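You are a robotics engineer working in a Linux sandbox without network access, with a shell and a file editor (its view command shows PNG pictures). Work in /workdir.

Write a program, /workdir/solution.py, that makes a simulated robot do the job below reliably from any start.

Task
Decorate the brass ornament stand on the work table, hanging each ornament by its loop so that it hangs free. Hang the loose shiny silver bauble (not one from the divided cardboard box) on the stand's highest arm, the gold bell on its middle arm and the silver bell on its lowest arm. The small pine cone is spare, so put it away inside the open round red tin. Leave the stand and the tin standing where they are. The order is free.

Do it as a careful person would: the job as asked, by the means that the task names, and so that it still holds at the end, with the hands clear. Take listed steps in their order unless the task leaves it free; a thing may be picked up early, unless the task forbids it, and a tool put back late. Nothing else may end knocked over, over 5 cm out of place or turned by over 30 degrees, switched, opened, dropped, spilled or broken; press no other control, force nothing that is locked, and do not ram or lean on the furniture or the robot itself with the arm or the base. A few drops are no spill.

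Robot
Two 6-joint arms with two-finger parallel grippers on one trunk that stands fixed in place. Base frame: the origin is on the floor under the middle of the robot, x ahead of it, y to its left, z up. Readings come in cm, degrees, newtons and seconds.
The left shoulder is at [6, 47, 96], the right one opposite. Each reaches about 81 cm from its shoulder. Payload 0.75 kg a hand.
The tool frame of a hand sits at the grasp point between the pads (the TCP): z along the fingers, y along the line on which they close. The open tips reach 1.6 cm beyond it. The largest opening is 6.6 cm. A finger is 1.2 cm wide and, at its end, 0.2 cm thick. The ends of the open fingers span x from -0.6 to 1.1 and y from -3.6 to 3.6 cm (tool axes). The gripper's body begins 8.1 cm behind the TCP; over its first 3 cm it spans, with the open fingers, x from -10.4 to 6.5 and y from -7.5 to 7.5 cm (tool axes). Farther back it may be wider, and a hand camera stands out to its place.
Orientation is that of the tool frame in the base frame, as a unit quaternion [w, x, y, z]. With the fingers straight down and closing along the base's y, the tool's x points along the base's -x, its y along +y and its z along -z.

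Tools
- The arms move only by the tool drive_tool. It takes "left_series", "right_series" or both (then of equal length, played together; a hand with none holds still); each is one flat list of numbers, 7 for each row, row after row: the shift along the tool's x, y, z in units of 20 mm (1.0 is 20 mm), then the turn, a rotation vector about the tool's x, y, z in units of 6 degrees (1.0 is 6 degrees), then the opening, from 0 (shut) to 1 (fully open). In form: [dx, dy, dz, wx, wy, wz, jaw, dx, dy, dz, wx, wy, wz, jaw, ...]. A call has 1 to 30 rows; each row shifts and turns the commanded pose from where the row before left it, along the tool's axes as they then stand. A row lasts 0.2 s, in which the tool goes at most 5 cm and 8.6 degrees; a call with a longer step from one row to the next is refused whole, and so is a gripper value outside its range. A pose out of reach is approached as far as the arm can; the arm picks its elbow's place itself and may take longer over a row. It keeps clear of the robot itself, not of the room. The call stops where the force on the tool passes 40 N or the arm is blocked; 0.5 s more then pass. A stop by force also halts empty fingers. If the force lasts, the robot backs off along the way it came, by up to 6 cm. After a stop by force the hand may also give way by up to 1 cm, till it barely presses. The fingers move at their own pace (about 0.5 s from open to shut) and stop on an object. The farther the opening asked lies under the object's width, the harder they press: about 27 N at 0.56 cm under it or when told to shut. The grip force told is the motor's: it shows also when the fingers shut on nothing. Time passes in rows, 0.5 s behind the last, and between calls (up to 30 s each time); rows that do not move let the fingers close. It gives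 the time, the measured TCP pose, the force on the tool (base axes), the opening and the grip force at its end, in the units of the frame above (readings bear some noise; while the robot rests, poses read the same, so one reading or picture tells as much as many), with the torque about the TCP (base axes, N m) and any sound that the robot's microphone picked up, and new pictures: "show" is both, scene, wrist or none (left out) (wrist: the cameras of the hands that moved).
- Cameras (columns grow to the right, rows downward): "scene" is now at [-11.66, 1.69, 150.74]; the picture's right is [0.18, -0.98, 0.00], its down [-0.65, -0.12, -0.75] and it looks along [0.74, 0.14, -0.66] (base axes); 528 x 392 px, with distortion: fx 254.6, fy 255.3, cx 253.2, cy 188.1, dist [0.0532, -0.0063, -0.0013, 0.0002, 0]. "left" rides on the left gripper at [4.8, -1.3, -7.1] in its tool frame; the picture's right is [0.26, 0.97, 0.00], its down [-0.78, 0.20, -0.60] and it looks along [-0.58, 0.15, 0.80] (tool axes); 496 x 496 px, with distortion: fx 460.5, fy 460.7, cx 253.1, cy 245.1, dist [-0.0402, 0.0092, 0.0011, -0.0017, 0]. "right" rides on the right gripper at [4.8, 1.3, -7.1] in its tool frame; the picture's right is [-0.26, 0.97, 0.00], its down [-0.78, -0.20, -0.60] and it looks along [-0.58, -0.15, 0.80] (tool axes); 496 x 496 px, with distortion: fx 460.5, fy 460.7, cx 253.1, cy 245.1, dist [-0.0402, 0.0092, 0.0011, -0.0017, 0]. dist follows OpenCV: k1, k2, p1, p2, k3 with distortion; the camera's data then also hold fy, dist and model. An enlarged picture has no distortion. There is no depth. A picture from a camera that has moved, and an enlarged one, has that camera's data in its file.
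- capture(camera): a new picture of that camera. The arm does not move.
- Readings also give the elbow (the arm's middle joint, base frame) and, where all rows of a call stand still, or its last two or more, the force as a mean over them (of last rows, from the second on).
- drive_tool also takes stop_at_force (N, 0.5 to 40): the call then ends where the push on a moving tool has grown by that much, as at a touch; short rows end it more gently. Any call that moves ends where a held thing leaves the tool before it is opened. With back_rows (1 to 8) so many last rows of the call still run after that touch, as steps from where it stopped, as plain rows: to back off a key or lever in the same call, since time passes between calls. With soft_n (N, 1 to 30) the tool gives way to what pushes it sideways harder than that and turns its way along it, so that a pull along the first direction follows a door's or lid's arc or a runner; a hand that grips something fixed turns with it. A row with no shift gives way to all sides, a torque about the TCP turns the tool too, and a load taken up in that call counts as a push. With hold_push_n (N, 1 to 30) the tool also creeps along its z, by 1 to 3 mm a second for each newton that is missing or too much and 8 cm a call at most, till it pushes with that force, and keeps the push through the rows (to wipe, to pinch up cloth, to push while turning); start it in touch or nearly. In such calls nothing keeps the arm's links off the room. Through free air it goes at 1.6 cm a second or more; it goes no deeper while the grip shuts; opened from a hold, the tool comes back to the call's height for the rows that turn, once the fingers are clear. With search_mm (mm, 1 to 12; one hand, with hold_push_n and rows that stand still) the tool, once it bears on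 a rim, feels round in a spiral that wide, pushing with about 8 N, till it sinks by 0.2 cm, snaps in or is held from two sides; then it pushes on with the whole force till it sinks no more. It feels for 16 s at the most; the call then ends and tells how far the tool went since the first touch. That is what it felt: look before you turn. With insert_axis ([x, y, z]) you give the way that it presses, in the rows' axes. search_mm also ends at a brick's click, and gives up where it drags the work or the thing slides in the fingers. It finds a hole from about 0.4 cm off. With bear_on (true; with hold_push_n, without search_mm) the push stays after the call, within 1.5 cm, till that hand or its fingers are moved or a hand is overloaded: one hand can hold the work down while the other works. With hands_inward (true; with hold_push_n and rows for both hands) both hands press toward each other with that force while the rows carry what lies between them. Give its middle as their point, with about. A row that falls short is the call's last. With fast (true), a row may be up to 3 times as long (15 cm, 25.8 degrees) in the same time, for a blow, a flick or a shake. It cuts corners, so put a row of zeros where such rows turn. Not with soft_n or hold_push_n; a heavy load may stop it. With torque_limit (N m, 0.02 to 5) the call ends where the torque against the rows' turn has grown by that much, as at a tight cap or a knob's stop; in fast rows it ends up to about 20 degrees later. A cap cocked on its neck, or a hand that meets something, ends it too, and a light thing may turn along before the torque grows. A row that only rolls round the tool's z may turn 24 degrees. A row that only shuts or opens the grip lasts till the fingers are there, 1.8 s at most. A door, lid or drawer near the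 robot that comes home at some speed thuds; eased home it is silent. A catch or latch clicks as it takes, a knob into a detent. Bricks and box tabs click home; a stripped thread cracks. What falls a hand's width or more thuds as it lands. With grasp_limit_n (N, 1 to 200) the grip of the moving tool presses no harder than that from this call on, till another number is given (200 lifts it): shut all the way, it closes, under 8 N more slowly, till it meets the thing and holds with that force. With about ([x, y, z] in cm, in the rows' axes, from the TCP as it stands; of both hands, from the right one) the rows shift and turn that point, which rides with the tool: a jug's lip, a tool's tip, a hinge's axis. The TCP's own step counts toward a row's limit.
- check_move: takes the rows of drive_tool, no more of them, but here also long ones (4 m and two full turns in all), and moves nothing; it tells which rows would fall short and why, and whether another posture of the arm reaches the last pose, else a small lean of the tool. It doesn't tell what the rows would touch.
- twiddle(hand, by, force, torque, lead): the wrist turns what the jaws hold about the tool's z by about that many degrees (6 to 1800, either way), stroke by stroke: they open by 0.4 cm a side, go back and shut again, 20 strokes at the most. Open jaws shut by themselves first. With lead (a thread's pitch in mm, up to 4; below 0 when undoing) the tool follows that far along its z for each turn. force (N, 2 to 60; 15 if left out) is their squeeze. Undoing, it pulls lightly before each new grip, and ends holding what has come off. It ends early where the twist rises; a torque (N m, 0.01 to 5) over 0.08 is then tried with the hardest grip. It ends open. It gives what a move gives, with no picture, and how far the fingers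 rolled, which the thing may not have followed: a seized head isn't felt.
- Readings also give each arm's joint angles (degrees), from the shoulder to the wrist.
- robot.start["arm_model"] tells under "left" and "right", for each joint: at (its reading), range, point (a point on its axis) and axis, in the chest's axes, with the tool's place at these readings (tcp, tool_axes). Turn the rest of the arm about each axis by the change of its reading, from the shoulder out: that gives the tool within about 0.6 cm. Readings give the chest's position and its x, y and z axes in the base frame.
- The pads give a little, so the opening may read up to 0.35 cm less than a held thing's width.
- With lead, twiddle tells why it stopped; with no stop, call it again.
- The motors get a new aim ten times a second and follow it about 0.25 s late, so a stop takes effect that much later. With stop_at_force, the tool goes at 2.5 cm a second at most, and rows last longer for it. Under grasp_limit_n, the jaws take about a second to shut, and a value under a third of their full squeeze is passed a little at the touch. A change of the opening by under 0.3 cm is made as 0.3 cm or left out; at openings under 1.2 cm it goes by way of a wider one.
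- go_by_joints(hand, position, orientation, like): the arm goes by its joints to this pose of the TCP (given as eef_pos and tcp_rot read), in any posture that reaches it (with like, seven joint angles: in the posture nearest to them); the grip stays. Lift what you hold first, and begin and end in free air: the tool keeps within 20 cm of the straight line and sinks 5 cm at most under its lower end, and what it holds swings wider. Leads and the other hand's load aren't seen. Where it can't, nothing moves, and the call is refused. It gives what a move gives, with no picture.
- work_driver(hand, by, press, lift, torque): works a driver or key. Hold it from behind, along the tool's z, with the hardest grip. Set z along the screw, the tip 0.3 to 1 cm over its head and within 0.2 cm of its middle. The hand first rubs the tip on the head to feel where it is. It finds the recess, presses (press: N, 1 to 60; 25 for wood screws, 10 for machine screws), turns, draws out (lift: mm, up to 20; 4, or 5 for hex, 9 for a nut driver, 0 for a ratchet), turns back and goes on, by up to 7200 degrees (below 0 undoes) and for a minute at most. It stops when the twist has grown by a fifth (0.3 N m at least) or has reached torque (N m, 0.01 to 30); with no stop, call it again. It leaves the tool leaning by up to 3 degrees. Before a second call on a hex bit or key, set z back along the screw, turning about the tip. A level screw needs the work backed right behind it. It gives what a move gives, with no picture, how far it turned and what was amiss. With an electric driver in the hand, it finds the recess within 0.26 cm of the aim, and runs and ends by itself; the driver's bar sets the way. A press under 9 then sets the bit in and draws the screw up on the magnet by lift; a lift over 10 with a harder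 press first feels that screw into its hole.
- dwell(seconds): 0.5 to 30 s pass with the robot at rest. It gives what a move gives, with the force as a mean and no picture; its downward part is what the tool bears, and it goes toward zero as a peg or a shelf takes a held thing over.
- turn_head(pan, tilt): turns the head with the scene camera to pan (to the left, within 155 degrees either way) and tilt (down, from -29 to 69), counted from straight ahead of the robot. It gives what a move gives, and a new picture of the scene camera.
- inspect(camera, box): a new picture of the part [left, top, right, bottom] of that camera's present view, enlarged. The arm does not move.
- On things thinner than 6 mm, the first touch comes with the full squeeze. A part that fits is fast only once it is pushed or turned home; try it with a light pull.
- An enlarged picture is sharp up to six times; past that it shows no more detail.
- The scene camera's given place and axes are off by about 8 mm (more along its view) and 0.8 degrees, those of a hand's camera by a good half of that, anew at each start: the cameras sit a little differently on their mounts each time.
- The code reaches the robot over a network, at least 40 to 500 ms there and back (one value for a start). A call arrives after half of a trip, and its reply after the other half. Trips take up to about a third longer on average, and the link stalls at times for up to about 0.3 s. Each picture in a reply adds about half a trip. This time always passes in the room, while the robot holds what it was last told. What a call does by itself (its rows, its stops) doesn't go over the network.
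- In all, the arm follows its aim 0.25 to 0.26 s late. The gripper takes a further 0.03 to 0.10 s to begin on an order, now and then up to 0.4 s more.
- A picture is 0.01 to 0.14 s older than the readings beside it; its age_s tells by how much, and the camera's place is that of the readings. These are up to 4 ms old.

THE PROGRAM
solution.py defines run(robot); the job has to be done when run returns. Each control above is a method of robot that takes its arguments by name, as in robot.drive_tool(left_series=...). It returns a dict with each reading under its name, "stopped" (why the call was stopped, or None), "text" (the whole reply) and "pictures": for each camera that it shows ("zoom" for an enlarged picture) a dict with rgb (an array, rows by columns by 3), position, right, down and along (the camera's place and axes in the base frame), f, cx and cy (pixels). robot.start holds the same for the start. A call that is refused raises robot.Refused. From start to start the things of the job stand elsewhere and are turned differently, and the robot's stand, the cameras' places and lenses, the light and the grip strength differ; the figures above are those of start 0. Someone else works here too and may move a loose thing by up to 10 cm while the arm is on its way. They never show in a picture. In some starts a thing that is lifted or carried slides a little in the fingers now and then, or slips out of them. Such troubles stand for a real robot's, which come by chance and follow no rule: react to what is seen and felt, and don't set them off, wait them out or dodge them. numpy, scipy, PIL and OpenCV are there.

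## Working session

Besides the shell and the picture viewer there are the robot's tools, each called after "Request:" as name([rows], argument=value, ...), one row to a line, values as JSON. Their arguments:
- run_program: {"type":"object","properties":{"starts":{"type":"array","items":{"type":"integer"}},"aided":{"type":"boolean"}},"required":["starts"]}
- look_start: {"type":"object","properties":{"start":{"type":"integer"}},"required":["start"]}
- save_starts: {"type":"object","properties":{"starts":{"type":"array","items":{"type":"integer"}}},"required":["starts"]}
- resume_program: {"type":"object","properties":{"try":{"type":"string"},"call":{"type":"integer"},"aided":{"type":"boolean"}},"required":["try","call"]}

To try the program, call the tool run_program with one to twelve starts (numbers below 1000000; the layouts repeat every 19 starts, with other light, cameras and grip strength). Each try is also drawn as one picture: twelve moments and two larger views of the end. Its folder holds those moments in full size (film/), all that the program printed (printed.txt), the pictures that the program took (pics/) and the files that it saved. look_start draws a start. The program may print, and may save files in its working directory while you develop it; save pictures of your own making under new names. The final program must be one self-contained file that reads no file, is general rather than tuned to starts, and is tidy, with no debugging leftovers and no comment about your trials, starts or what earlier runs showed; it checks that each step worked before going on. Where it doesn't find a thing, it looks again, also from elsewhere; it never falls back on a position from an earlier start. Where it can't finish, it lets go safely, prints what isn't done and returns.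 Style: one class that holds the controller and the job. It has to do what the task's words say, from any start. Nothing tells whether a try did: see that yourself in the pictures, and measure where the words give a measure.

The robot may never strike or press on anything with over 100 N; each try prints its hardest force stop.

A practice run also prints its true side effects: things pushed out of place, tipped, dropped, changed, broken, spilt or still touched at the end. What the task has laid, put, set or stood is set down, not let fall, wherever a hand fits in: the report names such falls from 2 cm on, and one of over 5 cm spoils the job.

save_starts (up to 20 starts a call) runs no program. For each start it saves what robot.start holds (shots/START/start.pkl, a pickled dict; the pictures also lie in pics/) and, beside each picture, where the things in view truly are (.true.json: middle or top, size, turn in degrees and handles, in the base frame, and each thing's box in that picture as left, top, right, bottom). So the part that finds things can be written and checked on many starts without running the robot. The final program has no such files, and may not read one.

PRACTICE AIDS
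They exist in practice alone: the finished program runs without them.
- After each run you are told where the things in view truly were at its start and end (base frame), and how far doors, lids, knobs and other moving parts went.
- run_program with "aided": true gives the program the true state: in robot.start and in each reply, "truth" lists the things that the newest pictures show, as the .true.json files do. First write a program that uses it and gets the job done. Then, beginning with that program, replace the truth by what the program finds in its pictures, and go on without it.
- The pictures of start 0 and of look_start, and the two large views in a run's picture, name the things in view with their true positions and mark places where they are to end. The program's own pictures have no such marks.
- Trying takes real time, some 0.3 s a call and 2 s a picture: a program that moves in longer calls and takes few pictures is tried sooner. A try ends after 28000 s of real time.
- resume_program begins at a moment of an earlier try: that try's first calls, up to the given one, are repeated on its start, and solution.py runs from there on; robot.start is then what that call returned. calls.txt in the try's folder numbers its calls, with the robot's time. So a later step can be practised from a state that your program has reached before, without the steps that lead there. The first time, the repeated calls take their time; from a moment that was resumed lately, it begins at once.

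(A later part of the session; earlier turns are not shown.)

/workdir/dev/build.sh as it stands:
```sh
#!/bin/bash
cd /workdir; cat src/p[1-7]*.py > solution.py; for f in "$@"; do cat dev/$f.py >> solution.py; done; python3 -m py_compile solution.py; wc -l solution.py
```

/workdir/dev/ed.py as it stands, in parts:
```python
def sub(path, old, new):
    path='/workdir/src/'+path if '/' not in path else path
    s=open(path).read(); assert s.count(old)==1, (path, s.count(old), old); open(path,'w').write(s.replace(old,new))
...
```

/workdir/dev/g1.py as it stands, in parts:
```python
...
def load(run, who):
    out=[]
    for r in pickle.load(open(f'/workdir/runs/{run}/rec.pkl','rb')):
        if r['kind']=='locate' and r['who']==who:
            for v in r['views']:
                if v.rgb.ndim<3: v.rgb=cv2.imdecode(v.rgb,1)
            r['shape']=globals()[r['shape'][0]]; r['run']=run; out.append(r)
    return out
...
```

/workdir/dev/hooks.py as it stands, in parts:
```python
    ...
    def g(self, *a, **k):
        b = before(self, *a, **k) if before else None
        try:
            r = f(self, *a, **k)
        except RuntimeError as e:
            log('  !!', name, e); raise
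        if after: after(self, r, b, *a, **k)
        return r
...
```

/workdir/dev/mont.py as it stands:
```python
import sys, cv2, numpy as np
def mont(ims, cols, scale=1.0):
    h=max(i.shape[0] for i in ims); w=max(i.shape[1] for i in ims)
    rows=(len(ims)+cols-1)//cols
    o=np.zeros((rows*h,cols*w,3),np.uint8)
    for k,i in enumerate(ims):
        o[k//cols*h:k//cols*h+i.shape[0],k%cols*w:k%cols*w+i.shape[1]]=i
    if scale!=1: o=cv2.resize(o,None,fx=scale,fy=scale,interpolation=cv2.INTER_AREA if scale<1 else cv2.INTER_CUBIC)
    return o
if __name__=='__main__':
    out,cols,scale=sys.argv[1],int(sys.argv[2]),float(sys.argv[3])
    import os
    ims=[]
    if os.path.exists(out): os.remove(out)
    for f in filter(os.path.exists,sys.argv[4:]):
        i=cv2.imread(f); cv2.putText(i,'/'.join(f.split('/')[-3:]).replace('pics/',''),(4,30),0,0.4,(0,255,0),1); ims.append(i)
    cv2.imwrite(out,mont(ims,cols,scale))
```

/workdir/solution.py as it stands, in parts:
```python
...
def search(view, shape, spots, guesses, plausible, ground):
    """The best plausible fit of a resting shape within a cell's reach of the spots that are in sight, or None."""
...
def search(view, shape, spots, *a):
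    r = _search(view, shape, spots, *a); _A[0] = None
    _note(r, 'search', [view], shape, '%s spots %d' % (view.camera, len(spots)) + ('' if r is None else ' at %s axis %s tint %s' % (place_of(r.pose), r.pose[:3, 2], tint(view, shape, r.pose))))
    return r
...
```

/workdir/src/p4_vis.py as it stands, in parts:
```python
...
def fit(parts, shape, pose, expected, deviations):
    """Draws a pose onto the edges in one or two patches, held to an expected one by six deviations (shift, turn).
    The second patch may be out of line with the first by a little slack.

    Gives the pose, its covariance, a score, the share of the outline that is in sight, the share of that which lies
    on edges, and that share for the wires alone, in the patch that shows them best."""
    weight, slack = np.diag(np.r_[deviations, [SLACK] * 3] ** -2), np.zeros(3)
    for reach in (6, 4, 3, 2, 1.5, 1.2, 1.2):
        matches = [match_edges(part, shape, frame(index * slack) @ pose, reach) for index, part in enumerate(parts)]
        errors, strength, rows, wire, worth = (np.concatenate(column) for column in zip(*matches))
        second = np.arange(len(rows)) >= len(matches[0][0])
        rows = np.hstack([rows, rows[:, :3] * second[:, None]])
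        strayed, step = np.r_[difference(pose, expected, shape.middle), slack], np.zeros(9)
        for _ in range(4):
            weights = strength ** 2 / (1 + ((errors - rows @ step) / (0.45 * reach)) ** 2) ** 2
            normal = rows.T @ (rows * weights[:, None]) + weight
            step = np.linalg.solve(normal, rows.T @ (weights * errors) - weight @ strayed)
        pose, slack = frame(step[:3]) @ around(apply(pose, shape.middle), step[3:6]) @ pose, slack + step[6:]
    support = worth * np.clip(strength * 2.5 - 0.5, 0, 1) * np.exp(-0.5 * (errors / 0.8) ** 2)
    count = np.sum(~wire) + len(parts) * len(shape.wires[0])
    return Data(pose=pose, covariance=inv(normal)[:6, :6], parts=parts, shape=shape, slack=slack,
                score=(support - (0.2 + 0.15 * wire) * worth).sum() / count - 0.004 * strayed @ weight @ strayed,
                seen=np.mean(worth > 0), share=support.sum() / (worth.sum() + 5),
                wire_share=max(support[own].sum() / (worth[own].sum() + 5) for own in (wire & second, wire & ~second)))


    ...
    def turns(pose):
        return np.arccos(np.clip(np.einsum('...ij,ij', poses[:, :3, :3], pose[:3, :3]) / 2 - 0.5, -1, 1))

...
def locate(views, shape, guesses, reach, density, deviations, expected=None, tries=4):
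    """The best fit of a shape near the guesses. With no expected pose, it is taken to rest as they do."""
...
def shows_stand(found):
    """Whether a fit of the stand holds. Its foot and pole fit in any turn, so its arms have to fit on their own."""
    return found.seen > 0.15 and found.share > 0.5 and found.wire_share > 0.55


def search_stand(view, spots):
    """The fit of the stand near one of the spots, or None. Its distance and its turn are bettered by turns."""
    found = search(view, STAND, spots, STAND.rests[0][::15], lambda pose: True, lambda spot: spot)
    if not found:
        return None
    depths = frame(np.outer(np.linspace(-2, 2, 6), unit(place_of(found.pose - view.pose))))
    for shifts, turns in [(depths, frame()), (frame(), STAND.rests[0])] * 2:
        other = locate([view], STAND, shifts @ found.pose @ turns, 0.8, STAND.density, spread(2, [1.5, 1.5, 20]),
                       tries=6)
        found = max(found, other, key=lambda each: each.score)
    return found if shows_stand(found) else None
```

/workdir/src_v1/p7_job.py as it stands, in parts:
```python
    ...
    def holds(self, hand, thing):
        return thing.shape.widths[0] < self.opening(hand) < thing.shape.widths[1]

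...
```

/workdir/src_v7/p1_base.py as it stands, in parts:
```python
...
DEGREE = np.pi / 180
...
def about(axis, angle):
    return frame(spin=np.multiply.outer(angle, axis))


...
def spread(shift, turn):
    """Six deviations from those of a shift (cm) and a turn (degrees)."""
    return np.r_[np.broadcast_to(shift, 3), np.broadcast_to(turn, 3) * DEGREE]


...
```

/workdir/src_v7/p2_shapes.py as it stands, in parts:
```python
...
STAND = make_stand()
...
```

```bash
cd /workdir; for d in runs/022_start*; do echo "== $d $(tail -1 $d/log.txt)"; grep -h "learn_from_stand" $d/log.txt | awk '{for(i=1;i<=NF;i++) if($i=="share"){s=$(i+1)} else if($i=="wire"){w=$(i+1)}; n++; if(w<0.7||s<0.6) printf "  c=%s share %s wire %s\n",$2,s,w} END{print "  n",n}'; grep -h "!!\|learn .* False\|grip False" $d/log.txt | cut -c1-150; done
```

```text
== runs/022_start177  490.4 c174 end real 1036 cpu 110
  c=c173 share 0.68 wire 0.66
  n 24
 141.7 c43   !! follow the left arm stopped: stopped in row 10 (left hand): the held thing left the tool; the commanded pose is now the measured one
 141.7 c43   !! glide the left arm stopped: stopped in row 10 (left hand): the held thing left the tool; the commanded pose is now the measured one
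 141.7 c43   !! pick_up the left arm stopped: stopped in row 10 (left hand): the held thing left the tool; the commanded pose is now the measured one
 141.7 c43   !! handle the left arm stopped: stopped in row 10 (left hand): the held thing left the tool; the commanded pose is now the measured one
== runs/022_start178  416.1 c158 end real 915 cpu 93
  c=c80 share 0.72 wire 0.66
  n 24
== runs/022_start179  591.0 c207 end real 1259 cpu 161
  c=c13 share 0.80 wire 0.69
  c=c77 share 0.72 wire 0.61
  c=c81 share 0.74 wire 0.62
  c=c86 share 0.73 wire 0.53
  c=c90 share 0.89 wire 0.00
  n 27
 263.5 c90   grip False change [ 0.  0.  0. -0. -0. -0.] loop in arm [ 7.72 -0.12  0.43]
 330.2 c109   !! pick_up the pine cone is not where it was
 330.2 c109   !! handle the pine cone is not where it was
 452.0 c158   !! follow the right arm stopped: stopped in row 10 (right hand): the held thing left the tool; the commanded pose is now the measured on
 452.0 c158   !! glide the right arm stopped: stopped in row 10 (right hand): the held thing left the tool; the commanded pose is now the measured one
 452.0 c158   !! pick_up the right arm stopped: stopped in row 10 (right hand): the held thing left the tool; the commanded pose is now the measured o
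 452.0 c158   !! handle the right arm stopped: stopped in row 10 (right hand): the held thing left the tool; the commanded pose is now the measured on
== runs/022_start180  400.0 c152 end real 879 cpu 90
  c=c76 share 0.74 wire 0.57
  c=c151 share 0.84 wire 0.66
  n 23
== runs/022_start181  516.7 c167 end real 912 cpu 100
  c=c84 share 0.69 wire 0.65
  c=c166 share 0.83 wire 0.67
  n 25
 390.3 c123   !! handle the silver bell is not where it was
== runs/022_start182  511.8 c164 end real 1113 cpu 113
  c=c81 share 0.78 wire 0.65
  c=c89 share 0.80 wire 0.69
  c=c92 share 0.79 wire 0.62
  c=c163 share 0.86 wire 0.68
  n 25
== runs/022_start183  484.5 c176 end real 1016 cpu 103
  c=c70 share 0.76 wire 0.69
  c=c74 share 0.72 wire 0.54
  c=c78 share 0.90 wire 0.00
  n 25
 231.4 c78   grip False change [ 0.  0.  0.  0. -0. -0.] loop in arm [7.67 0.03 0.49]
 365.4 c127   !! follow the right arm stopped: stopped in row 8 (right hand): the held thing left the tool; the commanded pose is now the measured one
 365.4 c127   !! glide the right arm stopped: stopped in row 8 (right hand): the held thing left the tool; the commanded pose is now the measured one
 365.4 c127   !! pick_up the right arm stopped: stopped in row 8 (right hand): the held thing left the tool; the commanded pose is now the measured on
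 365.4 c127   !! handle the right arm stopped: stopped in row 8 (right hand): the held thing left the tool; the commanded pose is now the measured one
== runs/022_start184  405.9 c149 end real 860 cpu 94
  c=c76 share 0.80 wire 0.61
  n 23
== runs/022_start185  463.0 c161 end real 871 cpu 91
  c=c9 share 0.82 wire 0.63
  c=c81 share 0.72 wire 0.66
  c=c160 share 0.86 wire 0.69
  n 25
== runs/022_start186  391.7 c148 end real 770 cpu 90
  c=c71 share 0.78 wire 0.67
  n 22
== runs/022_start187  440.6 c164 end real 947 cpu 104
  c=c76 share 0.79 wire 0.60
  c=c163 share 0.68 wire 0.67
  n 25
 328.3 c118   !! pick_up the silver bell is not where it was
 328.3 c118   !! handle the silver bell is not where it was
== runs/022_start188  494.9 c188 end real 1103 cpu 103
  c=c13 share 0.81 wire 0.66
  c=c72 share 0.78 wire 0.65
  c=c82 share 0.76 wire 0.61
  n 35
 401.8 c142   grip False change [ 0.  0.  0. -0.  0. -0.] loop in arm [ 7.73 -0.17  0.38]
 405.9 c148   grip False change [ 0.  0.  0. -0.  0. -0.] loop in arm [ 7.62 -0.25  0.44]
 412.4 c154   grip False change [ 0.  0.  0. -0.  0. -0.] loop in arm [13.34  0.1   0.51]
```

View /workdir/runs/022_start177/film.png

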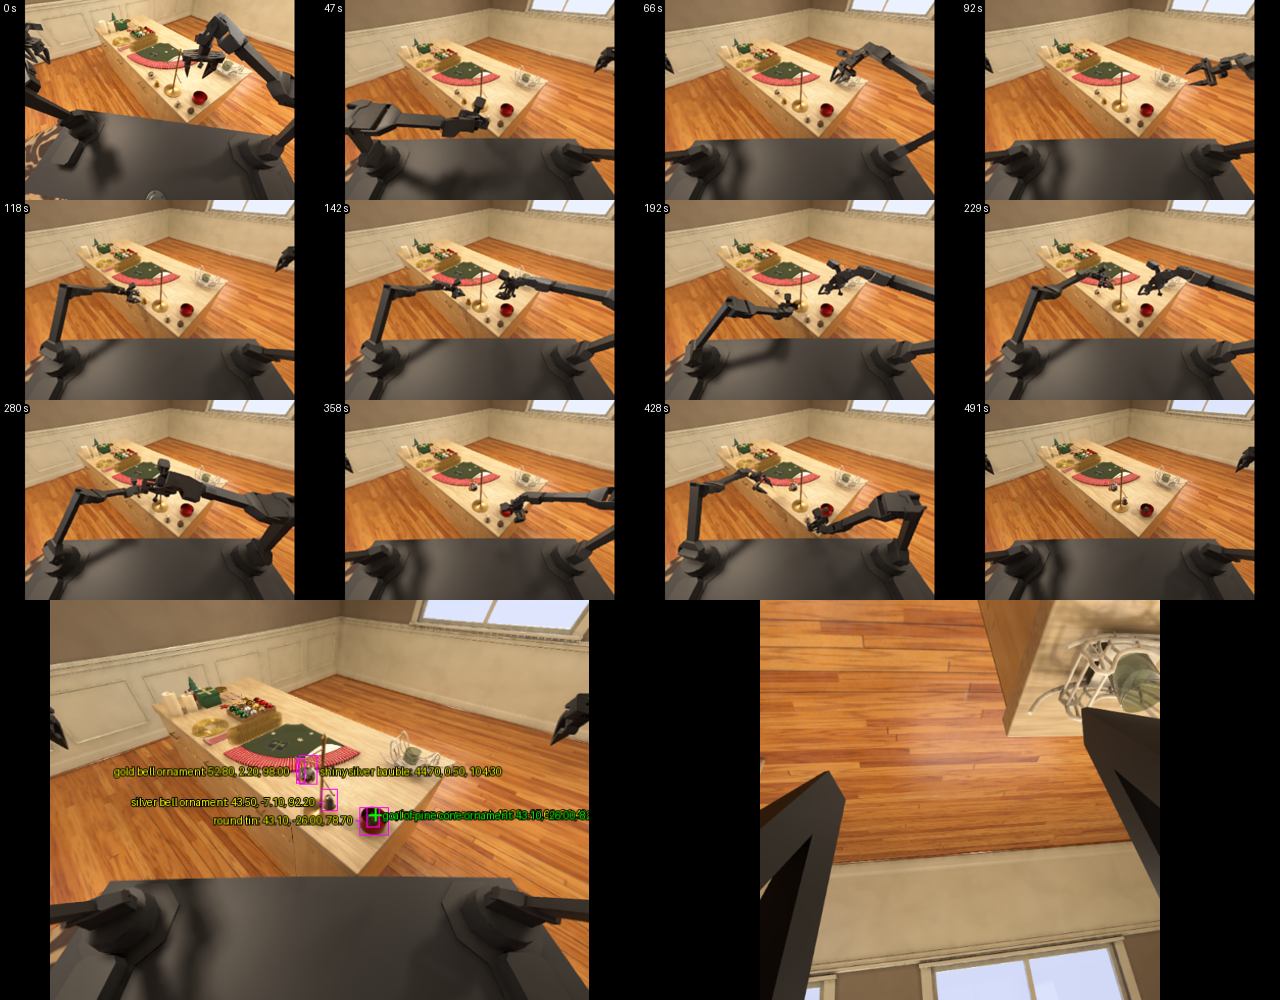

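```bash
cd /workdir && sed -n '/c77 /,/c97 /p' runs/022_start179/log.txt | grep -v "follow" | cut -c1-220 | head -40; echo; sed -n '/c70 /,/c84 /p' runs/022_start183/log.txt | grep -v "follow" | cut -c1-220 | head -30; echo; sed -n '/c134 /,/c172 /p' runs/022_start188/log.txt | grep -v "follow\|learn " | cut -c1-220 | head -70
```

```text
 236.2 c77   locate 50 learn_from_stand STAND share 0.72 wire 0.61 seen 0.58 n 1 d [-0.   0.  -0.1  0.2 -0.2 -1.5]
 236.2 c77   learn right True offs [ 0.19  0.42 -0.66  1.28 -1.1  -4.21] mount [-0.11 -0.31  0.35  0.05 -0.26  0.17] stand [ 60.89   6.55  76.01 135.22]
 254.0 c81   locate 51 learn_from_stand STAND share 0.74 wire 0.62 seen 0.58 n 1 d [-0.1  0.1 -0.  -0.2 -0.   1.5]
 254.0 c81   learn right True offs [ 0.14  0.41 -0.7   1.24 -1.07 -4.15] mount [-0.12 -0.31  0.35  0.04 -0.24  0.18] stand [ 60.89   6.54  76.02 135.58]
 254.0 c81   locate 52 measure_grip BAUBLE share 0.66 wire 0.62 seen 0.93 n 1 d [-0.1 -0.2 -0.2 -0.4 -0.1 -0.2]
 254.0 c81   grip True change [-0.01 -0.28 -0.02 -0.35 -0.29 -0.03] loop in arm [13.37  0.23  0.04]
 263.5 c86   locate 53 learn_from_stand STAND share 0.73 wire 0.53 seen 0.58 n 1 d [-0.   0.   0.  -0.2 -0.   1. ]
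 263.5 c90   locate 54 learn_from_stand STAND share 0.89 wire 0.00 seen 0.60 n 1 d [ 0.1 -0.1 -0.2  0.2 -0.3 -0. ]
 263.5 c90   locate 55 search STAND share 0.88 wire 0.43 seen 0.65 n 1 scene spots 101 at [60.98  6.54 75.92] axis [-0. -0.  1.] tint [-0.18 -0.01  0.01]
 263.5 c90   locate 56 search_stand STAND share 0.88 wire 0.46 seen 0.65 n 1 d [ 1.4  0.1 -1.5  0.  -0.1  0.2]
 263.5 c90   locate 57 search_stand STAND share 0.88 wire 0.40 seen 0.64 n 1 d [ 0.  -0.  -0.1  0.  -0.   0.1]
 263.5 c90   locate 58 search_stand STAND share 0.88 wire 0.46 seen 0.64 n 1 d [ 1.4  0.1 -1.5  0.  -0.1  0.1]
 263.5 c90   locate 59 search_stand STAND share 0.88 wire 0.40 seen 0.64 n 1 d [-0.  0.  0. -0.  0. -0.]
 263.5 c90   grip False change [ 0.  0.  0. -0. -0. -0.] loop in arm [ 7.72 -0.12  0.43]
 278.9 c92   watch right [ -0.16 -25.91  31.  ]
 278.9 c93   locate 60 learn_from_stand STAND share 0.82 wire 0.77 seen 0.28 n 1 d [ 0.  -0.2 -0.1 -0.4  0.2 -0.5]
 278.9 c93   learn right True offs [ 0.16  0.38 -0.72  1.29 -1.06 -4.19] mount [-0.11 -0.31  0.35  0.01 -0.25  0.18] stand [ 60.88   6.52  76.03 135.44]
 278.9 c94   locate 61 measure_grip BAUBLE share 0.67 wire 0.80 seen 0.91 n 2 d [-0.3 -0.2  0.1  0.4  0.6 -1.7]
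 278.9 c94   grip True change [-0.25 -0.14  0.26  0.79 -0.89 -1.38] loop in arm [7.6  0.3  0.47]
 283.5 c95 let_go left silver bauble
 285.5 c96   jaw left 6.6 -> 6.6 0.1

 222.8 c70   locate 47 learn_from_stand STAND share 0.76 wire 0.69 seen 0.60 n 1 d [ 0.1  0.1  0.1 -0.1  0.4 -0. ]
 222.8 c70   learn right True offs [ 1.37  0.52 -0.32 -3.26  1.07 -1.7 ] mount [ 0.4  -0.14  0.6  -0.26 -0.38  0.3 ] stand [ 56.8    2.24  76.   134.79]
 222.8 c70   locate 48 measure_grip BAUBLE share 0.77 wire 0.73 seen 0.90 n 1 d [ 0.2 -0.1 -0.1  0.3  0.1  1.3]
 222.8 c70   grip True change [ 0.27 -0.04  0.05 -0.25  1.15  0.74] loop in arm [13.21 -0.02  0.02]
 231.4 c74   locate 49 learn_from_stand STAND share 0.72 wire 0.54 seen 0.59 n 1 d [ 0.1 -0.  -0.1  0.1  0.1  0.4]
 231.4 c78   locate 50 learn_from_stand STAND share 0.90 wire 0.00 seen 0.48 n 1 d [ 0.  -0.  -0.2  0.  -0.4 -0. ]
 231.4 c78   locate 51 search STAND NONE scene spots 101
 231.4 c78   grip False change [ 0.  0.  0.  0. -0. -0.] loop in arm [7.67 0.03 0.49]
 244.8 c80   watch right [ -5.64 -25.84  36.56]
 244.8 c81   locate 52 learn_from_stand STAND share 0.81 wire 0.83 seen 0.39 n 1 d [-0.  -0.2 -0.1  0.4 -0.1  0.6]
 244.8 c81   learn right True offs [ 1.38  0.4  -0.2  -3.23  1.05 -1.69] mount [ 0.4  -0.14  0.61 -0.27 -0.4   0.29] stand [ 56.76   2.15  76.01 134.94]
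 244.8 c82   locate 53 measure_grip BAUBLE share 0.72 wire 0.77 seen 0.89 n 2 d [-0.1  0.1  0.2  0.8 -0.8 -1.1]
 244.8 c82   grip True change [-0.29  0.05  0.07  1.27 -0.92  0.05] loop in arm [7.79 0.2  0.59]
 249.4 c83 let_go left silver bauble
 251.5 c84   jaw left 6.6 -> 6.6 0.1

 382.9 c135   locate 72 learn_from_stand STAND share 0.82 wire 0.83 seen 0.49 n 1 d [-0.1 -0.1  0.1  0.4 -0.3 -0.2]
 382.9 c135   locate 73 measure_grip BELL share 0.68 wire 0.71 seen 0.77 n 1 d [-0.4 -0.9  0.1 -0.8  1.5  3.8]
 382.9 c135   grip True change [ 0.17 -0.67 -0.59 -3.24  1.68 -1.89] loop in arm [14.03  0.67  0.81]
 385.5 c137   locate 74 learn_from_stand STAND share 0.82 wire 0.84 seen 0.49 n 1 d [-0.  -0.1  0.1  0.4 -0.2 -0.1]
 385.5 c137   locate 75 measure_grip BELL share 0.64 wire 0.65 seen 0.65 n 1 d [-0.3 -1.   0.1 -3.3  0.8 -0.4]
 385.5 c137   grip True change [ 0.18 -0.68 -0.54  1.68  1.83 -2.37] loop in arm [13.92  0.68  0.47]
 392.8 c139   locate 76 learn_from_stand STAND share 0.82 wire 0.84 seen 0.49 n 1 d [-0.  -0.   0.   0.4 -0.1  0. ]
 392.8 c139   locate 77 measure_grip BELL share 0.63 wire 0.58 seen 0.79 n 1 d [-0.5  0.7  0.   6.2 -1.   5.9]
 392.8 c139   grip True change [ 0.21  0.62  0.03 -7.95 -2.93 -1.45] loop in arm [13.94 -0.61  0.18]
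 401.8 c142   locate 78 learn_from_stand STAND share 0.81 wire 0.81 seen 0.47 n 1 d [-0.1 -0.   0.   0.1 -0.1 -0.6]
 401.8 c142   locate 79 measure_grip BELL share 0.67 wire 0.25 seen 0.56 n 1 d [-0.4 -0.2 -0.2  4.  -5.9  1.8]
 401.8 c142   locate 80 measure_grip BELL share 0.68 wire 0.26 seen 0.53 n 1 d [-0.3 -0.6 -0.2  5.  -7.7  4.9]
 401.8 c142   locate 81 measure_grip BELL share 0.38 wire 0.43 seen 0.88 n 1 d [ -3.2   0.3  -3.7   0.6 -34.1 -17.8]
 401.8 c142   grip False change [ 0.  0.  0. -0.  0. -0.] loop in arm [ 7.73 -0.17  0.38]
 405.9 c143   watch left [-2.82 23.83 18.  ]
 405.9 c144   locate 82 learn_from_stand STAND share 0.81 wire 0.74 seen 0.10 n 1 d [ 0.  -0.  -0.1 -1.8 -0.2 -0.3]
 405.9 c148   locate 83 learn_from_stand STAND share 0.83 wire 0.74 seen 0.77 n 1 d [ 0.2 -0.1 -0.1  0.3  0.3  0.2]
 405.9 c148   grip False change [ 0.  0.  0. -0.  0. -0.] loop in arm [ 7.62 -0.25  0.44]
 412.4 c150   locate 84 learn_from_stand STAND share 0.84 wire 0.80 seen 0.13 n 1 d [ 0.1 -0.2 -0.  -1.7 -0.2 -0. ]
 412.4 c154   locate 85 learn_from_stand STAND share 0.85 wire 0.76 seen 0.67 n 1 d [-0.1 -0.   0.1 -0.1 -0.2 -0. ]
 412.4 c154   grip False change [ 0.  0.  0. -0.  0. -0.] loop in arm [13.34  0.1   0.51]
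 416.7 c155   watch left [ 5.29 32.41 24.6 ]
 418.2 c157   locate 86 learn_from_stand STAND share 0.83 wire 0.78 seen 0.41 n 1 d [ 0.  -0.  -0.1  0.2  0.2  1. ]
 418.2 c157   locate 87 measure_grip BELL share 0.66 wire 0.62 seen 0.62 n 1 d [-0.5  0.1 -0.3  3.3 -2.8 -4.7]
 418.2 c157   grip True change [ 0.82  0.12 -0.24  1.06 -5.58  2.95] loop in arm [14.41 -0.19  0.12]
 426.1 c159   locate 88 learn_from_stand STAND share 0.84 wire 0.79 seen 0.41 n 1 d [-0.  -0.  -0.   0.3 -0.   0.3]
 426.1 c159   locate 89 measure_grip BELL share 0.66 wire 0.64 seen 0.63 n 1 d [-0.5  0.3 -0.7 -3.5  1.9 -2.8]
 426.1 c159   grip True change [0.74 0.21 0.48 4.21 1.67 1.79] loop in arm [13.81 -0.56 -0.08]
 435.3 c162   locate 90 learn_from_stand STAND share 0.84 wire 0.81 seen 0.41 n 1 d [ 0.  -0.  -0.   0.2  0.   0.6]
 435.3 c162   locate 91 measure_grip BELL share 0.64 wire 0.69 seen 0.57 n 1 d [ 0.2 -0.1 -0.  -0.8  0.2 -4.6]
 435.3 c162   grip True change [-0.1  -0.13  0.07  3.91 -1.07  2.36] loop in arm [13.36  0.1   0.48]
 441.5 c164   locate 92 learn_from_stand STAND share 0.84 wire 0.80 seen 0.42 n 1 d [ 0.  -0.  -0.   0.2 -0.   0.6]
 441.5 c164   locate 93 measure_grip BELL share 0.66 wire 0.67 seen 0.61 n 1 d [-0.   0.2 -0.1  0.6 -1.1  3.4]
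 441.5 c164   grip True change [ 0.01  0.17  0.12 -2.6  -0.6  -2.48] loop in arm [13.53 -0.25  0.3 ]
 447.0 c167   locate 94 learn_from_stand STAND share 0.85 wire 0.81 seen 0.42 n 1 d [-0.  -0.  -0.   0.1  0.   0.5]
 447.0 c167   locate 95 measure_grip BELL share 0.64 wire 0.67 seen 0.59 n 1 d [-0.  -0.1  0.1  0.2  0.6 -0.2]
 447.0 c167   grip True change [-0.03 -0.04 -0.1  -0.08  0.35  0.57] loop in arm [13.47  0.04  0.67]
 454.5 c170   locate 96 learn_from_stand STAND share 0.84 wire 0.74 seen 0.38 n 1 d [-0.  -0.1 -0.1  0.2  0.  -0. ]
 454.5 c170   locate 97 measure_grip BELL share 0.65 wire 0.65 seen 0.56 n 1 d [ 0.2  0.1 -0.   0.2 -0.7  0.5]
 454.5 c170   grip True change [-0.08 -0.    0.15 -0.39 -0.46 -0.55] loop in arm [7.58 0.03 0.3 ]
 457.4 c171 let_go right silver bell
 459.5 c172   jaw right 6.6 -> 6.55 0.2
```

```bash
cd /workdir && cat dev/g1.py | head -40; cat dev/st2.py; ls runs | tail -40 | tr '\n' ' '; ls runs/022_start179 | grep -i "o05[3-5]"
```

```text
exec(open('/workdir/dev/lib.py').read())
import types
def load(run, who):
    out=[]
    for r in pickle.load(open(f'/workdir/runs/{run}/rec.pkl','rb')):
        if r['kind']=='locate' and r['who']==who:
            for v in r['views']:
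                if v.rgb.ndim<3: v.rgb=cv2.imdecode(v.rgb,1)
            r['shape']=globals()[r['shape'][0]]; r['run']=run; out.append(r)
    return out
if __name__=='__main__':
    cases=[]
    for s in (0,8,4,1):
        for r in load(f'009_start{s}','measure_grip'):
            if r['args'][1]==2:
                cases.append(dict(run=r['run'],n=r['n'],views=r['views'],shape='BELL' if r['shape'] is BELL else 'BAUBLE',expected=r['args'][4],truth=r['truth'],stand=r['stand']))
    print(len(cases)); pickle.dump(cases,open('/workdir/dev/grip_cases.pkl','wb'))
__name__='x'; exec(open('/workdir/dev/g1.py').read())
import os
runs=sorted(d for d in os.listdir('runs') if d[:3] in sys.argv[1].split(','))
spots=grid(range(24, 90, CELL), range(-48, 49, CELL), [76.]).T
spots=spots[np.min([norm(spots - shoulder(h), axis=1) for h in OTHER], 0) < 84]
for run in runs:
    if not os.path.exists(f'runs/{run}/rec.pkl'): continue
    r=load(run,'search')[0]; v=r['views'][0]; out=[]
    for dz in eval(sys.argv[2]):
        t=time.time(); f=search_stand(v,spots+dz*Z)
        out.append('NONE' if not f else 'yaw %.0f z %.1f s %.2f a %.2f'%(np.degrees(spin_of(f.pose)[2]),f.pose[2,3],f.share,f.wire_share))
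    print(run[4:],' | '.join(out),'%.1fs'%(time.time()-t),flush=True)
019_start153 019_start154 019_start155 019_start156 020_start134 020_start149 020_start157 020_start158 020_start159 020_start160 020_start161 020_start162 020_start163 020_start164 020_start165 020_start58 021_start166 021_start167 021_start168 021_start169 021_start170 021_start171 021_start172 021_start173 021_start174 021_start175 021_start176 021_start177 022_start177 022_start178 022_start179 022_start180 022_start181 022_start182 022_start183 022_start184 022_start185 022_start186 022_start187 022_start188 o053_0_learn_from_stand.jpg
o054_0_learn_from_stand.jpg
o055_0_search.jpg
```

```bash
cd /workdir && python3 dev/mont.py v/a.png 3 1.4 runs/022_start179/o053_0_* runs/022_start179/o054_0_* runs/022_start179/o055_0_* runs/022_start183/o049_0_* runs/022_start183/o050_0_* runs/022_start188/o082_0_*
```

```text
(no output)
```

View /workdir/v/a.png

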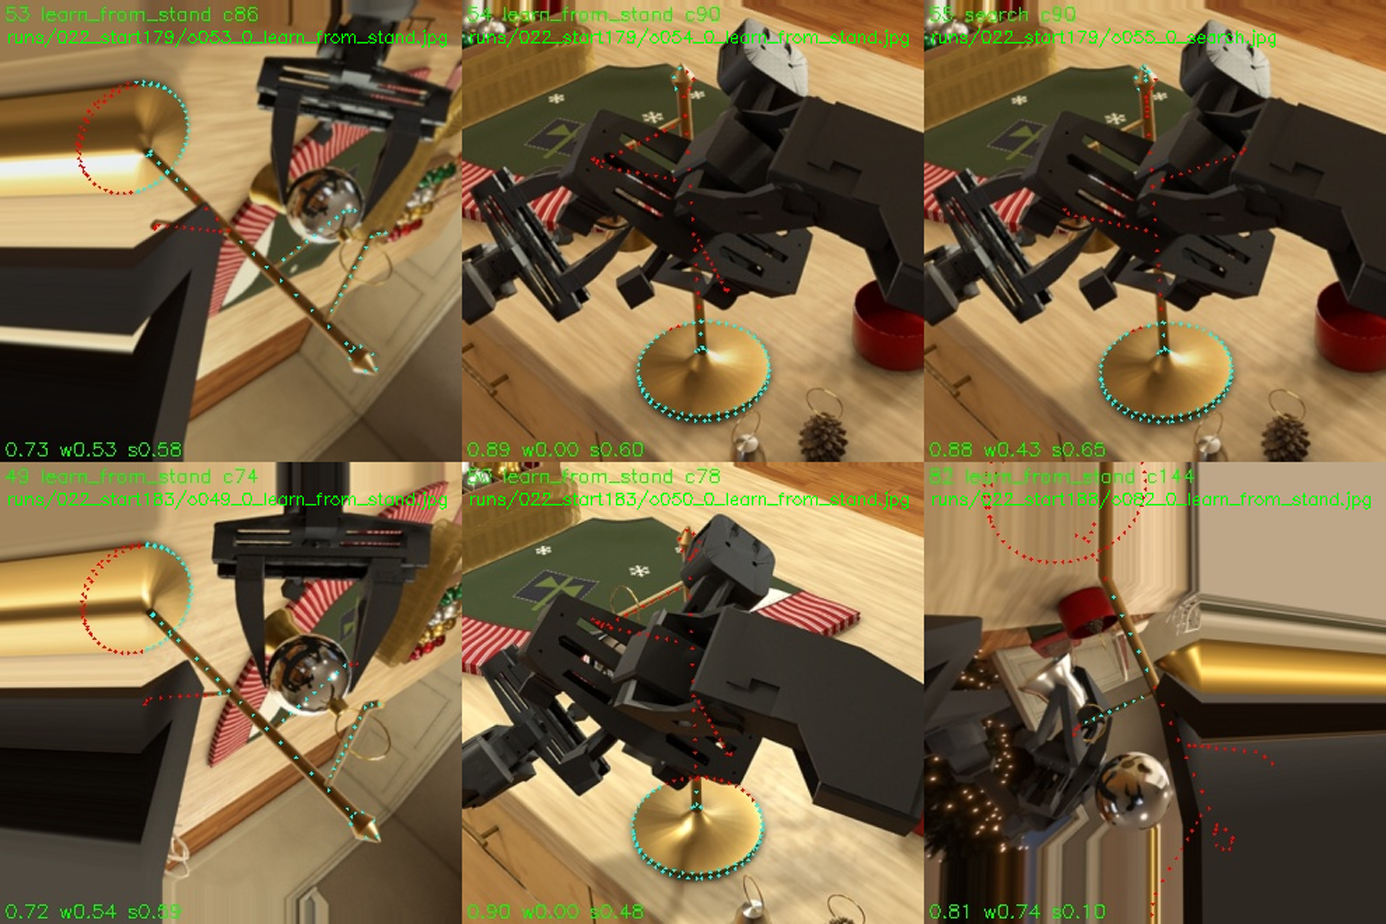

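```bash
cd /workdir && cp -r src src_v8 && cat > v/e.py <<'EOF'
import sys; sys.path.insert(0,'/workdir/dev')
from ed import sub
f='/workdir/src/p4_vis.py'
sub(f,'''    Gives the pose, its covariance, a score, the share of the outline that is in sight, the share of that which lies
    on edges, and that share for the wires alone, in the patch that shows them best."""''',
'''    Gives the pose, its covariance, a score, the share of the outline that is in sight, the share of that which lies
    on edges, and both for the wires alone, the latter in the patch that shows them best."""''')
sub(f,'''                seen=np.mean(worth > 0), share=support.sum() / (worth.sum() + 5),
''','''                seen=np.mean(worth > 0), share=support.sum() / (worth.sum() + 5),
                wire_seen=worth[wire].sum() / max(wire.sum(), 1),
''')
sub(f,'''    """Whether a fit of the stand holds. Its foot and pole fit in any turn, so its arms have to fit on their own."""
    return found.seen > 0.15 and found.share > 0.5 and found.wire_share > 0.55
''','''    """Whether a fit of the stand holds. Its foot and pole fit in any turn, so its arms must not speak against it."""
    return found.seen > 0.15 and found.share > 0.5 and found.wire_seen * (1 - found.wire_share) < 0.45
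''')
sub(f,'''    """The fit of the stand near one of the spots, or None. Its distance and its turn are bettered by turns."""''',
'''    """The fit of the stand near one of the spots, or None unless most of its arms show. Its distance and its turn are
    bettered by turns."""''')
sub(f,'''    return found if shows_stand(found) else None''','''    return found if shows_stand(found) and found.wire_seen * found.wire_share > 0.55 else None''')
EOF
python3 v/e.py && cat dev/lib.py | head -20; grep -n "wire_share" dev/mock2.py
cat > dev/st3.py <<'EOF'
__name__='x'; exec(open('/workdir/dev/g1.py').read())
import os
runs=sorted(d for d in os.listdir('runs') if d[:3] in sys.argv[1].split(',') and os.path.exists(f'runs/{d}/rec.pkl'))
rng=np.random.default_rng(0)
for run in runs[int(sys.argv[2])::2]:
    good=[];bad=[]
    for r in load(run,'learn_from_stand'):
        v=r['views'][0]
        f=locate([v],STAND,r['pose'][None],1.0,STAND.density,spread(1.5,4),r['pose'],tries=1)
        good.append((f.wire_seen*(1-f.wire_share),f.wire_seen,shows_stand(f),v.camera[0]))
        P=r['pose']@about(Z,rng.uniform(25,335)*DEGREE)
        f=locate([v],STAND,P[None],1.0,STAND.density,spread(1.5,4),P,tries=1)
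        bad.append((f.wire_seen*(1-f.wire_share),f.wire_seen,shows_stand(f),v.camera[0]))
    print(run,'right: max miss %.2f rejected %d/%d'%(max(g[0] for g in good),sum(not g[2] for g in good),len(good)),'| wrong accepted:',' '.join('%s%d:%.2f/%.2f'%(b[3],i,b[0],b[1]) for i,b in enumerate(bad) if b[2]),flush=True)
EOF
(OMP_NUM_THREADS=1 timeout 560 python3 dev/st3.py 021,022 0 > v/s0.txt 2>&1 & OMP_NUM_THREADS=1 timeout 560 python3 dev/st3.py 021,022 1 > v/s1.txt 2>&1; wait); sort v/s0.txt v/s1.txt | cut -c1-260
```

```text
import sys,pickle,time,glob,json; sys.path.insert(0,'/workdir/dev')
exec(''.join(open(f).read() for f in sorted(glob.glob('/workdir/src/p[1-4]*.py'))))
from mont import mont
np.set_printoptions(linewidth=200,suppress=True,precision=2)
def overlay(r,k=0,size=330):
    v=r.parts[k]; sc=size/len(v.rgb)
    im=cv2.resize(np.clip(v.rgb,0,255).astype(np.uint8)[...,::-1],(size,size),interpolation=cv2.INTER_CUBIC if sc>1 else cv2.INTER_AREA).copy()
    _,u,n,w,vis=drawn(v,r.shape,r.pose)
    for s in(-1,1):
        for x,o in zip((u+s*n*w[:,None]+.5)*sc-.5,vis):
            if np.abs(x).max()<1e4: cv2.circle(im,tuple(int(t) for t in np.round(x*8)),4,(255,255,0) if o else (0,0,255),-1,shift=3)
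    cv2.putText(im,'%.2f w%.2f s%.2f'%(r.share,r.wire_share,r.seen),(3,size-5),0,.45,(0,255,0),1)
    return im
NAMES={'gold bell ornament':'gold bell','silver bell ornament':'silver bell','shiny silver bauble':'silver bauble','pine cone ornament':'pine cone','round tin':'tin'}
def true_poses(truth):
    T={o['name']:o for o in truth}; out={}
    for k,n in NAMES.items():
        if k in T:
            o=T[k]; P=frame(o['centre'],np.radians(o['yaw'])*Z)@about(X,np.radians(o['tilt']))
            out[n]=P@frame(-Z*(2.3 if 'bauble' in k else o['size'][2]/2))
36:    return D(pose=pose,covariance=np.eye(6)*1e-4,shape=shape,share=.8,wire_share=.8,seen=seen if views[0].camera!='scene' else 1,score=.8)
021_start166 right: max miss 0.31 rejected 0/28 | wrong accepted: r13:0.45/0.82 r17:0.34/0.67 l22:0.11/0.15 l23:0.10/0.11 l24:0.08/0.09
021_start167 right: max miss 0.29 rejected 0/30 | wrong accepted: r11:0.30/0.52 r13:0.37/0.67 r15:0.42/0.59 r23:0.35/0.55 r26:0.43/0.92 l29:0.37/0.59
021_start168 right: max miss 0.30 rejected 0/24 | wrong accepted: r5:0.42/0.45 r8:0.40/0.53 r9:0.44/0.82 r13:0.38/0.41 r14:0.44/0.73 l17:0.16/0.33 l19:0.13/0.15 l23:0.09/0.15
021_start169 right: max miss 0.29 rejected 0/23 | wrong accepted: r11:0.16/0.23 r13:0.18/0.23 l17:0.27/0.42 l19:0.31/0.55
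021_start170 right: max miss 0.30 rejected 0/24 | wrong accepted: r10:0.32/0.55 r12:0.18/0.48 r13:0.27/0.67 r14:0.41/0.67 l18:0.04/0.05 l19:0.17/0.33 l20:0.40/0.41 l23:0.24/0.33
021_start171 right: max miss 0.30 rejected 0/24 | wrong accepted: r7:0.45/0.77 l17:0.34/0.35 l18:0.21/0.36 l20:0.35/0.55 l23:0.27/0.33
021_start172 right: max miss 0.32 rejected 0/27 | wrong accepted: r16:0.39/0.61 l21:0.24/0.44 l22:0.19/0.35 l23:0.18/0.33
021_start173 right: max miss 0.30 rejected 0/23 | wrong accepted: l17:0.17/0.38 l18:0.13/0.33
021_start174 right: max miss 0.32 rejected 0/24 | wrong accepted: r7:0.41/0.62 r14:0.41/0.67 l17:0.37/0.52 l19:0.28/0.48 l20:0.29/0.47
021_start175 right: max miss 0.26 rejected 0/34 | wrong accepted: r8:0.40/0.73 r10:0.45/0.89 r13:0.39/0.67 l29:0.38/0.86 l33:0.20/0.36
021_start176 right: max miss 0.33 rejected 0/32 | wrong accepted: l9:0.41/0.68 r10:0.00/0.00 r11:0.00/0.00 l12:0.00/0.00 r13:0.00/0.00 l14:0.00/0.00 r17:0.32/0.67 l26:0.32/0.38 l28:0.26/0.38
021_start177 right: max miss 0.90 rejected 40/96 | wrong accepted: l2:0.36/0.64 r6:0.36/0.52 r9:0.38/0.68 r10:0.43/0.58 l13:0.30/0.53 r14:0.00/0.00 r15:0.00/0.00 l16:0.00/0.00 r17:0.00/0.00 l18:0.00/0.00 l23:0.24/0.41 r24:0.00/0.00 r25:0.10/0.15 l26:0.00/0.00 
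022_start177 right: max miss 0.29 rejected 0/24 | wrong accepted: r12:0.38/1.00 r13:0.41/0.67 r14:0.36/0.45 l17:0.32/0.39 l18:0.36/0.55 l19:0.26/0.52 l20:0.29/0.50 l23:0.28/0.55
022_start178 right: max miss 0.33 rejected 0/24 | wrong accepted: l1:0.40/0.67 r13:0.35/0.59 s16:0.43/1.00 l17:0.16/0.33 l19:0.22/0.33 l20:0.29/0.41
022_start179 right: max miss 0.30 rejected 0/27 | wrong accepted: s15:0.02/0.03 l21:0.08/0.33 l22:0.23/0.35 l23:0.17/0.38
022_start180 right: max miss 0.31 rejected 0/23 | wrong accepted: r13:0.42/0.67 l16:0.21/0.33 l17:0.18/0.33 l19:0.14/0.35
022_start181 right: max miss 0.35 rejected 0/25 | wrong accepted: r7:0.44/0.68 r9:0.35/0.55 r11:0.42/0.62 r12:0.41/0.80 r14:0.30/0.59 l18:0.45/0.65 l19:0.36/0.76 l20:0.42/0.65 l24:0.22/0.42
022_start182 right: max miss 0.26 rejected 0/25 | wrong accepted: l2:0.23/0.56 r11:0.43/0.82 r14:0.41/0.67 l19:0.42/0.91 l20:0.15/0.33 l21:0.07/0.29 l24:0.34/0.55
022_start183 right: max miss 0.28 rejected 0/25 | wrong accepted: r13:0.44/0.71 s14:0.20/0.26 l20:0.44/0.55 l21:0.19/0.33
022_start184 right: max miss 0.27 rejected 0/23 | wrong accepted: l1:0.43/0.70 r7:0.32/0.62 r8:0.42/0.83 r9:0.29/0.62 r11:0.43/0.83 r13:0.44/0.52 l17:0.34/0.58 l18:0.40/0.67
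022_start185 right: max miss 0.37 rejected 0/25 | wrong accepted: r3:0.45/0.88 r9:0.29/0.59 r12:0.39/0.77 r13:0.26/0.47 l16:0.31/0.48 l18:0.42/0.73 l19:0.40/0.76 l21:0.35/0.47
022_start186 right: max miss 0.29 rejected 0/22 | wrong accepted: r9:0.30/0.55 r12:0.45/0.64 r13:0.35/0.44 l16:0.16/0.33 l17:0.19/0.33 l18:0.03/0.03 l21:0.31/0.53
022_start187 right: max miss 0.32 rejected 0/25 | wrong accepted: r7:0.41/0.58 r8:0.40/0.62 r9:0.38/0.61 r11:0.44/0.67 l18:0.21/0.33 l19:0.10/0.14 l20:0.18/0.33 l21:0.18/0.44 l24:0.17/0.33
022_start188 right: max miss 0.33 rejected 2/35 | wrong accepted: r7:0.38/0.65 r12:0.37/0.85 l19:0.13/0.29 l21:0.19/0.33 l22:0.32/0.58 s23:0.43/0.67 l26:0.41/0.48 l27:0.25/0.33 l28:0.29/0.45 l31:0.30/0.33 l34:0.30/0.56
```

```bash
cd /workdir && sed -i 's/share=.8,wire_share=.8,/share=.8,wire_share=.8,wire_seen=1,/' dev/mock2.py && sed -i "s/'yaw %.0f z %.1f s %.2f a %.2f'%(np.degrees(spin_of(f.pose)\[2\]),f.pose\[2,3\],f.share,f.wire_share)/'yaw %.0f z %.1f s %.2f a %.2f v %.2f'%(np.degrees(spin_of(f.pose)[2]),f.pose[2,3],f.share,f.wire_share,f.wire_seen)/" dev/st2.py && (OMP_NUM_THREADS=1 timeout 560 python3 dev/st2.py 021,019 '(0,)' > v/s0.txt 2>&1 & OMP_NUM_THREADS=1 timeout 560 python3 dev/st2.py 022,020 '(0,)' > v/s1.txt 2>&1; wait); cat v/s0.txt v/s1.txt
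```

```text
start137 yaw 134 z 75.7 s 0.85 a 0.77 v 1.00 6.6s
start139 yaw 135 z 76.7 s 0.85 a 0.77 v 1.00 6.6s
start147 yaw 135 z 76.2 s 0.85 a 0.79 v 1.00 6.3s
start148 yaw 135 z 75.8 s 0.86 a 0.82 v 1.00 6.7s
start149 yaw 135 z 75.9 s 0.87 a 0.80 v 1.00 6.4s
start150 yaw 136 z 76.1 s 0.86 a 0.80 v 1.00 6.6s
start151 yaw 135 z 75.6 s 0.85 a 0.76 v 1.00 6.6s
start152 yaw 134 z 75.2 s 0.85 a 0.79 v 1.00 6.6s
start153 yaw 136 z 75.3 s 0.87 a 0.77 v 1.00 6.7s
start154 yaw 135 z 75.3 s 0.88 a 0.87 v 1.00 6.7s
start155 yaw 134 z 76.4 s 0.85 a 0.78 v 1.00 6.8s
start156 yaw 135 z 75.9 s 0.85 a 0.75 v 1.00 7.4s
start166 yaw 136 z 74.7 s 0.87 a 0.85 v 1.00 7.3s
start167 yaw 136 z 74.9 s 0.84 a 0.76 v 1.00 7.0s
start168 yaw 134 z 76.2 s 0.86 a 0.78 v 1.00 7.1s
start169 yaw 135 z 75.9 s 0.85 a 0.77 v 1.00 6.7s
start170 yaw 136 z 74.5 s 0.86 a 0.75 v 1.00 6.7s
start171 yaw 134 z 75.9 s 0.86 a 0.82 v 1.00 7.0s
start172 yaw 135 z 75.5 s 0.86 a 0.74 v 1.00 6.9s
start173 yaw 135 z 77.5 s 0.87 a 0.76 v 1.00 7.0s
start174 yaw 136 z 76.2 s 0.85 a 0.80 v 1.00 6.9s
start175 yaw 135 z 76.3 s 0.86 a 0.78 v 1.00 6.6s
start176 yaw 135 z 76.1 s 0.87 a 0.82 v 1.00 6.9s
start177 yaw 135 z 74.7 s 0.84 a 0.77 v 1.00 6.5s
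start134 yaw 135 z 77.5 s 0.85 a 0.75 v 1.00 6.5s
start149 yaw 135 z 75.9 s 0.87 a 0.80 v 1.00 6.6s
start157 yaw 135 z 75.1 s 0.87 a 0.83 v 1.00 6.8s
start158 yaw 136 z 75.7 s 0.87 a 0.83 v 1.00 6.7s
start159 yaw 135 z 75.7 s 0.84 a 0.76 v 1.00 6.7s
start160 yaw 134 z 75.6 s 0.85 a 0.74 v 1.00 6.7s
start161 yaw 134 z 75.2 s 0.85 a 0.80 v 1.00 6.5s
start162 yaw 135 z 77.0 s 0.86 a 0.79 v 1.00 6.8s
start163 yaw 135 z 77.2 s 0.86 a 0.79 v 1.00 6.6s
start164 yaw 136 z 75.4 s 0.86 a 0.75 v 1.00 6.5s
start165 yaw 134 z 76.4 s 0.86 a 0.79 v 1.00 7.0s
start58 yaw 135 z 74.2 s 0.84 a 0.76 v 1.00 6.9s
start177 yaw 135 z 74.7 s 0.84 a 0.77 v 1.00 6.8s
start178 yaw 134 z 76.0 s 0.89 a 0.81 v 1.00 6.9s
start179 yaw 136 z 75.0 s 0.84 a 0.76 v 1.00 7.0s
start180 yaw 134 z 75.9 s 0.86 a 0.76 v 1.00 6.9s
start181 yaw 134 z 75.9 s 0.87 a 0.77 v 1.00 6.7s
start182 yaw 136 z 74.8 s 0.85 a 0.78 v 1.00 6.9s
start183 yaw 134 z 77.0 s 0.86 a 0.78 v 1.00 7.0s
start184 yaw 135 z 76.2 s 0.86 a 0.82 v 1.00 7.0s
start185 yaw 134 z 75.8 s 0.85 a 0.78 v 1.00 7.0s
start186 yaw 135 z 75.0 s 0.83 a 0.76 v 1.00 7.1s
start187 yaw 134 z 76.9 s 0.87 a 0.78 v 1.00 6.6s
start188 yaw 135 z 75.6 s 0.86 a 0.77 v 1.00 6.9s
```

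```bash
cd /workdir && dev/build.sh hooks && (OMP_NUM_THREADS=1 timeout 280 python3 dev/mock2.py 1 3 8 12 | tail -4 & OMP_NUM_THREADS=1 timeout 280 python3 dev/mock2.py 2 9 15 18 | tail -4; wait); dev/build.sh && python3 - <<'EOF'
import ast,re,collections
src=open('/workdir/solution.py').read(); t=ast.parse(src)
loads=collections.Counter(n.id for n in ast.walk(t) if isinstance(n,ast.Name) and isinstance(n.ctx,ast.Load))
attrs=collections.Counter(n.attr for n in ast.walk(t) if isinstance(n,ast.Attribute) and isinstance(n.ctx,ast.Load))
for n in t.body:
    names=[]
    if isinstance(n,ast.FunctionDef): names=[n.name]
    if isinstance(n,ast.Assign): names=[x.id for tt in n.targets for x in ast.walk(tt) if isinstance(x,ast.Name)]
    for x in names:
        if not loads[x]: print('unused global',x)
    if isinstance(n,ast.ClassDef):
        for m in n.body:
            if isinstance(m,ast.FunctionDef) and not attrs[m.name]: print('unused method',m.name)
for f in ast.walk(t):
    if isinstance(f,ast.FunctionDef):
        st={x.id for x in ast.walk(f) if isinstance(x,ast.Name) and isinstance(x.ctx,ast.Store)}|{a.arg for a in f.args.args}
        ld={x.id for x in ast.walk(f) if isinstance(x,ast.Name) and isinstance(x.ctx,ast.Load)}
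        u=st-ld-{'_','self'}
        if u: print('unused in',f.name,u)
print('long',[i for i,l in enumerate(src.splitlines(),1) if len(l)>120])
print([l for l in src.splitlines() if re.search(r'open\(|pickle|truth|debug|start \d|trial|TODO',l)])
EOF
grep -n "#" solution.py | grep -v -- "-----"
```

```text
1702 solution.py
mock 1 calls 117 pics 35 sim s 299 cpu 13.7 []
mock 3 calls 108 pics 33 sim s 289 cpu 17.3 []
mock 8 calls 112 pics 33 sim s 295 cpu 15.6 []
mock 12 calls 111 pics 33 sim s 292 cpu 17.7 []
mock 2 calls 116 pics 33 sim s 305 cpu 15.8 []
mock 9 calls 107 pics 33 sim s 283 cpu 16.2 []
mock 15 calls 114 pics 33 sim s 295 cpu 18.5 []
mock 18 calls 114 pics 32 sim s 295 cpu 15.7 []
1593 solution.py
unused method __init__
long []
[]
192:# A thing's name, shape and arm, and the least and most that it is brighter, warmer and greener than the table.
729:# Looks for a missing thing: the hand, the place that it faces, counted from the stand, and its downward slope.
```

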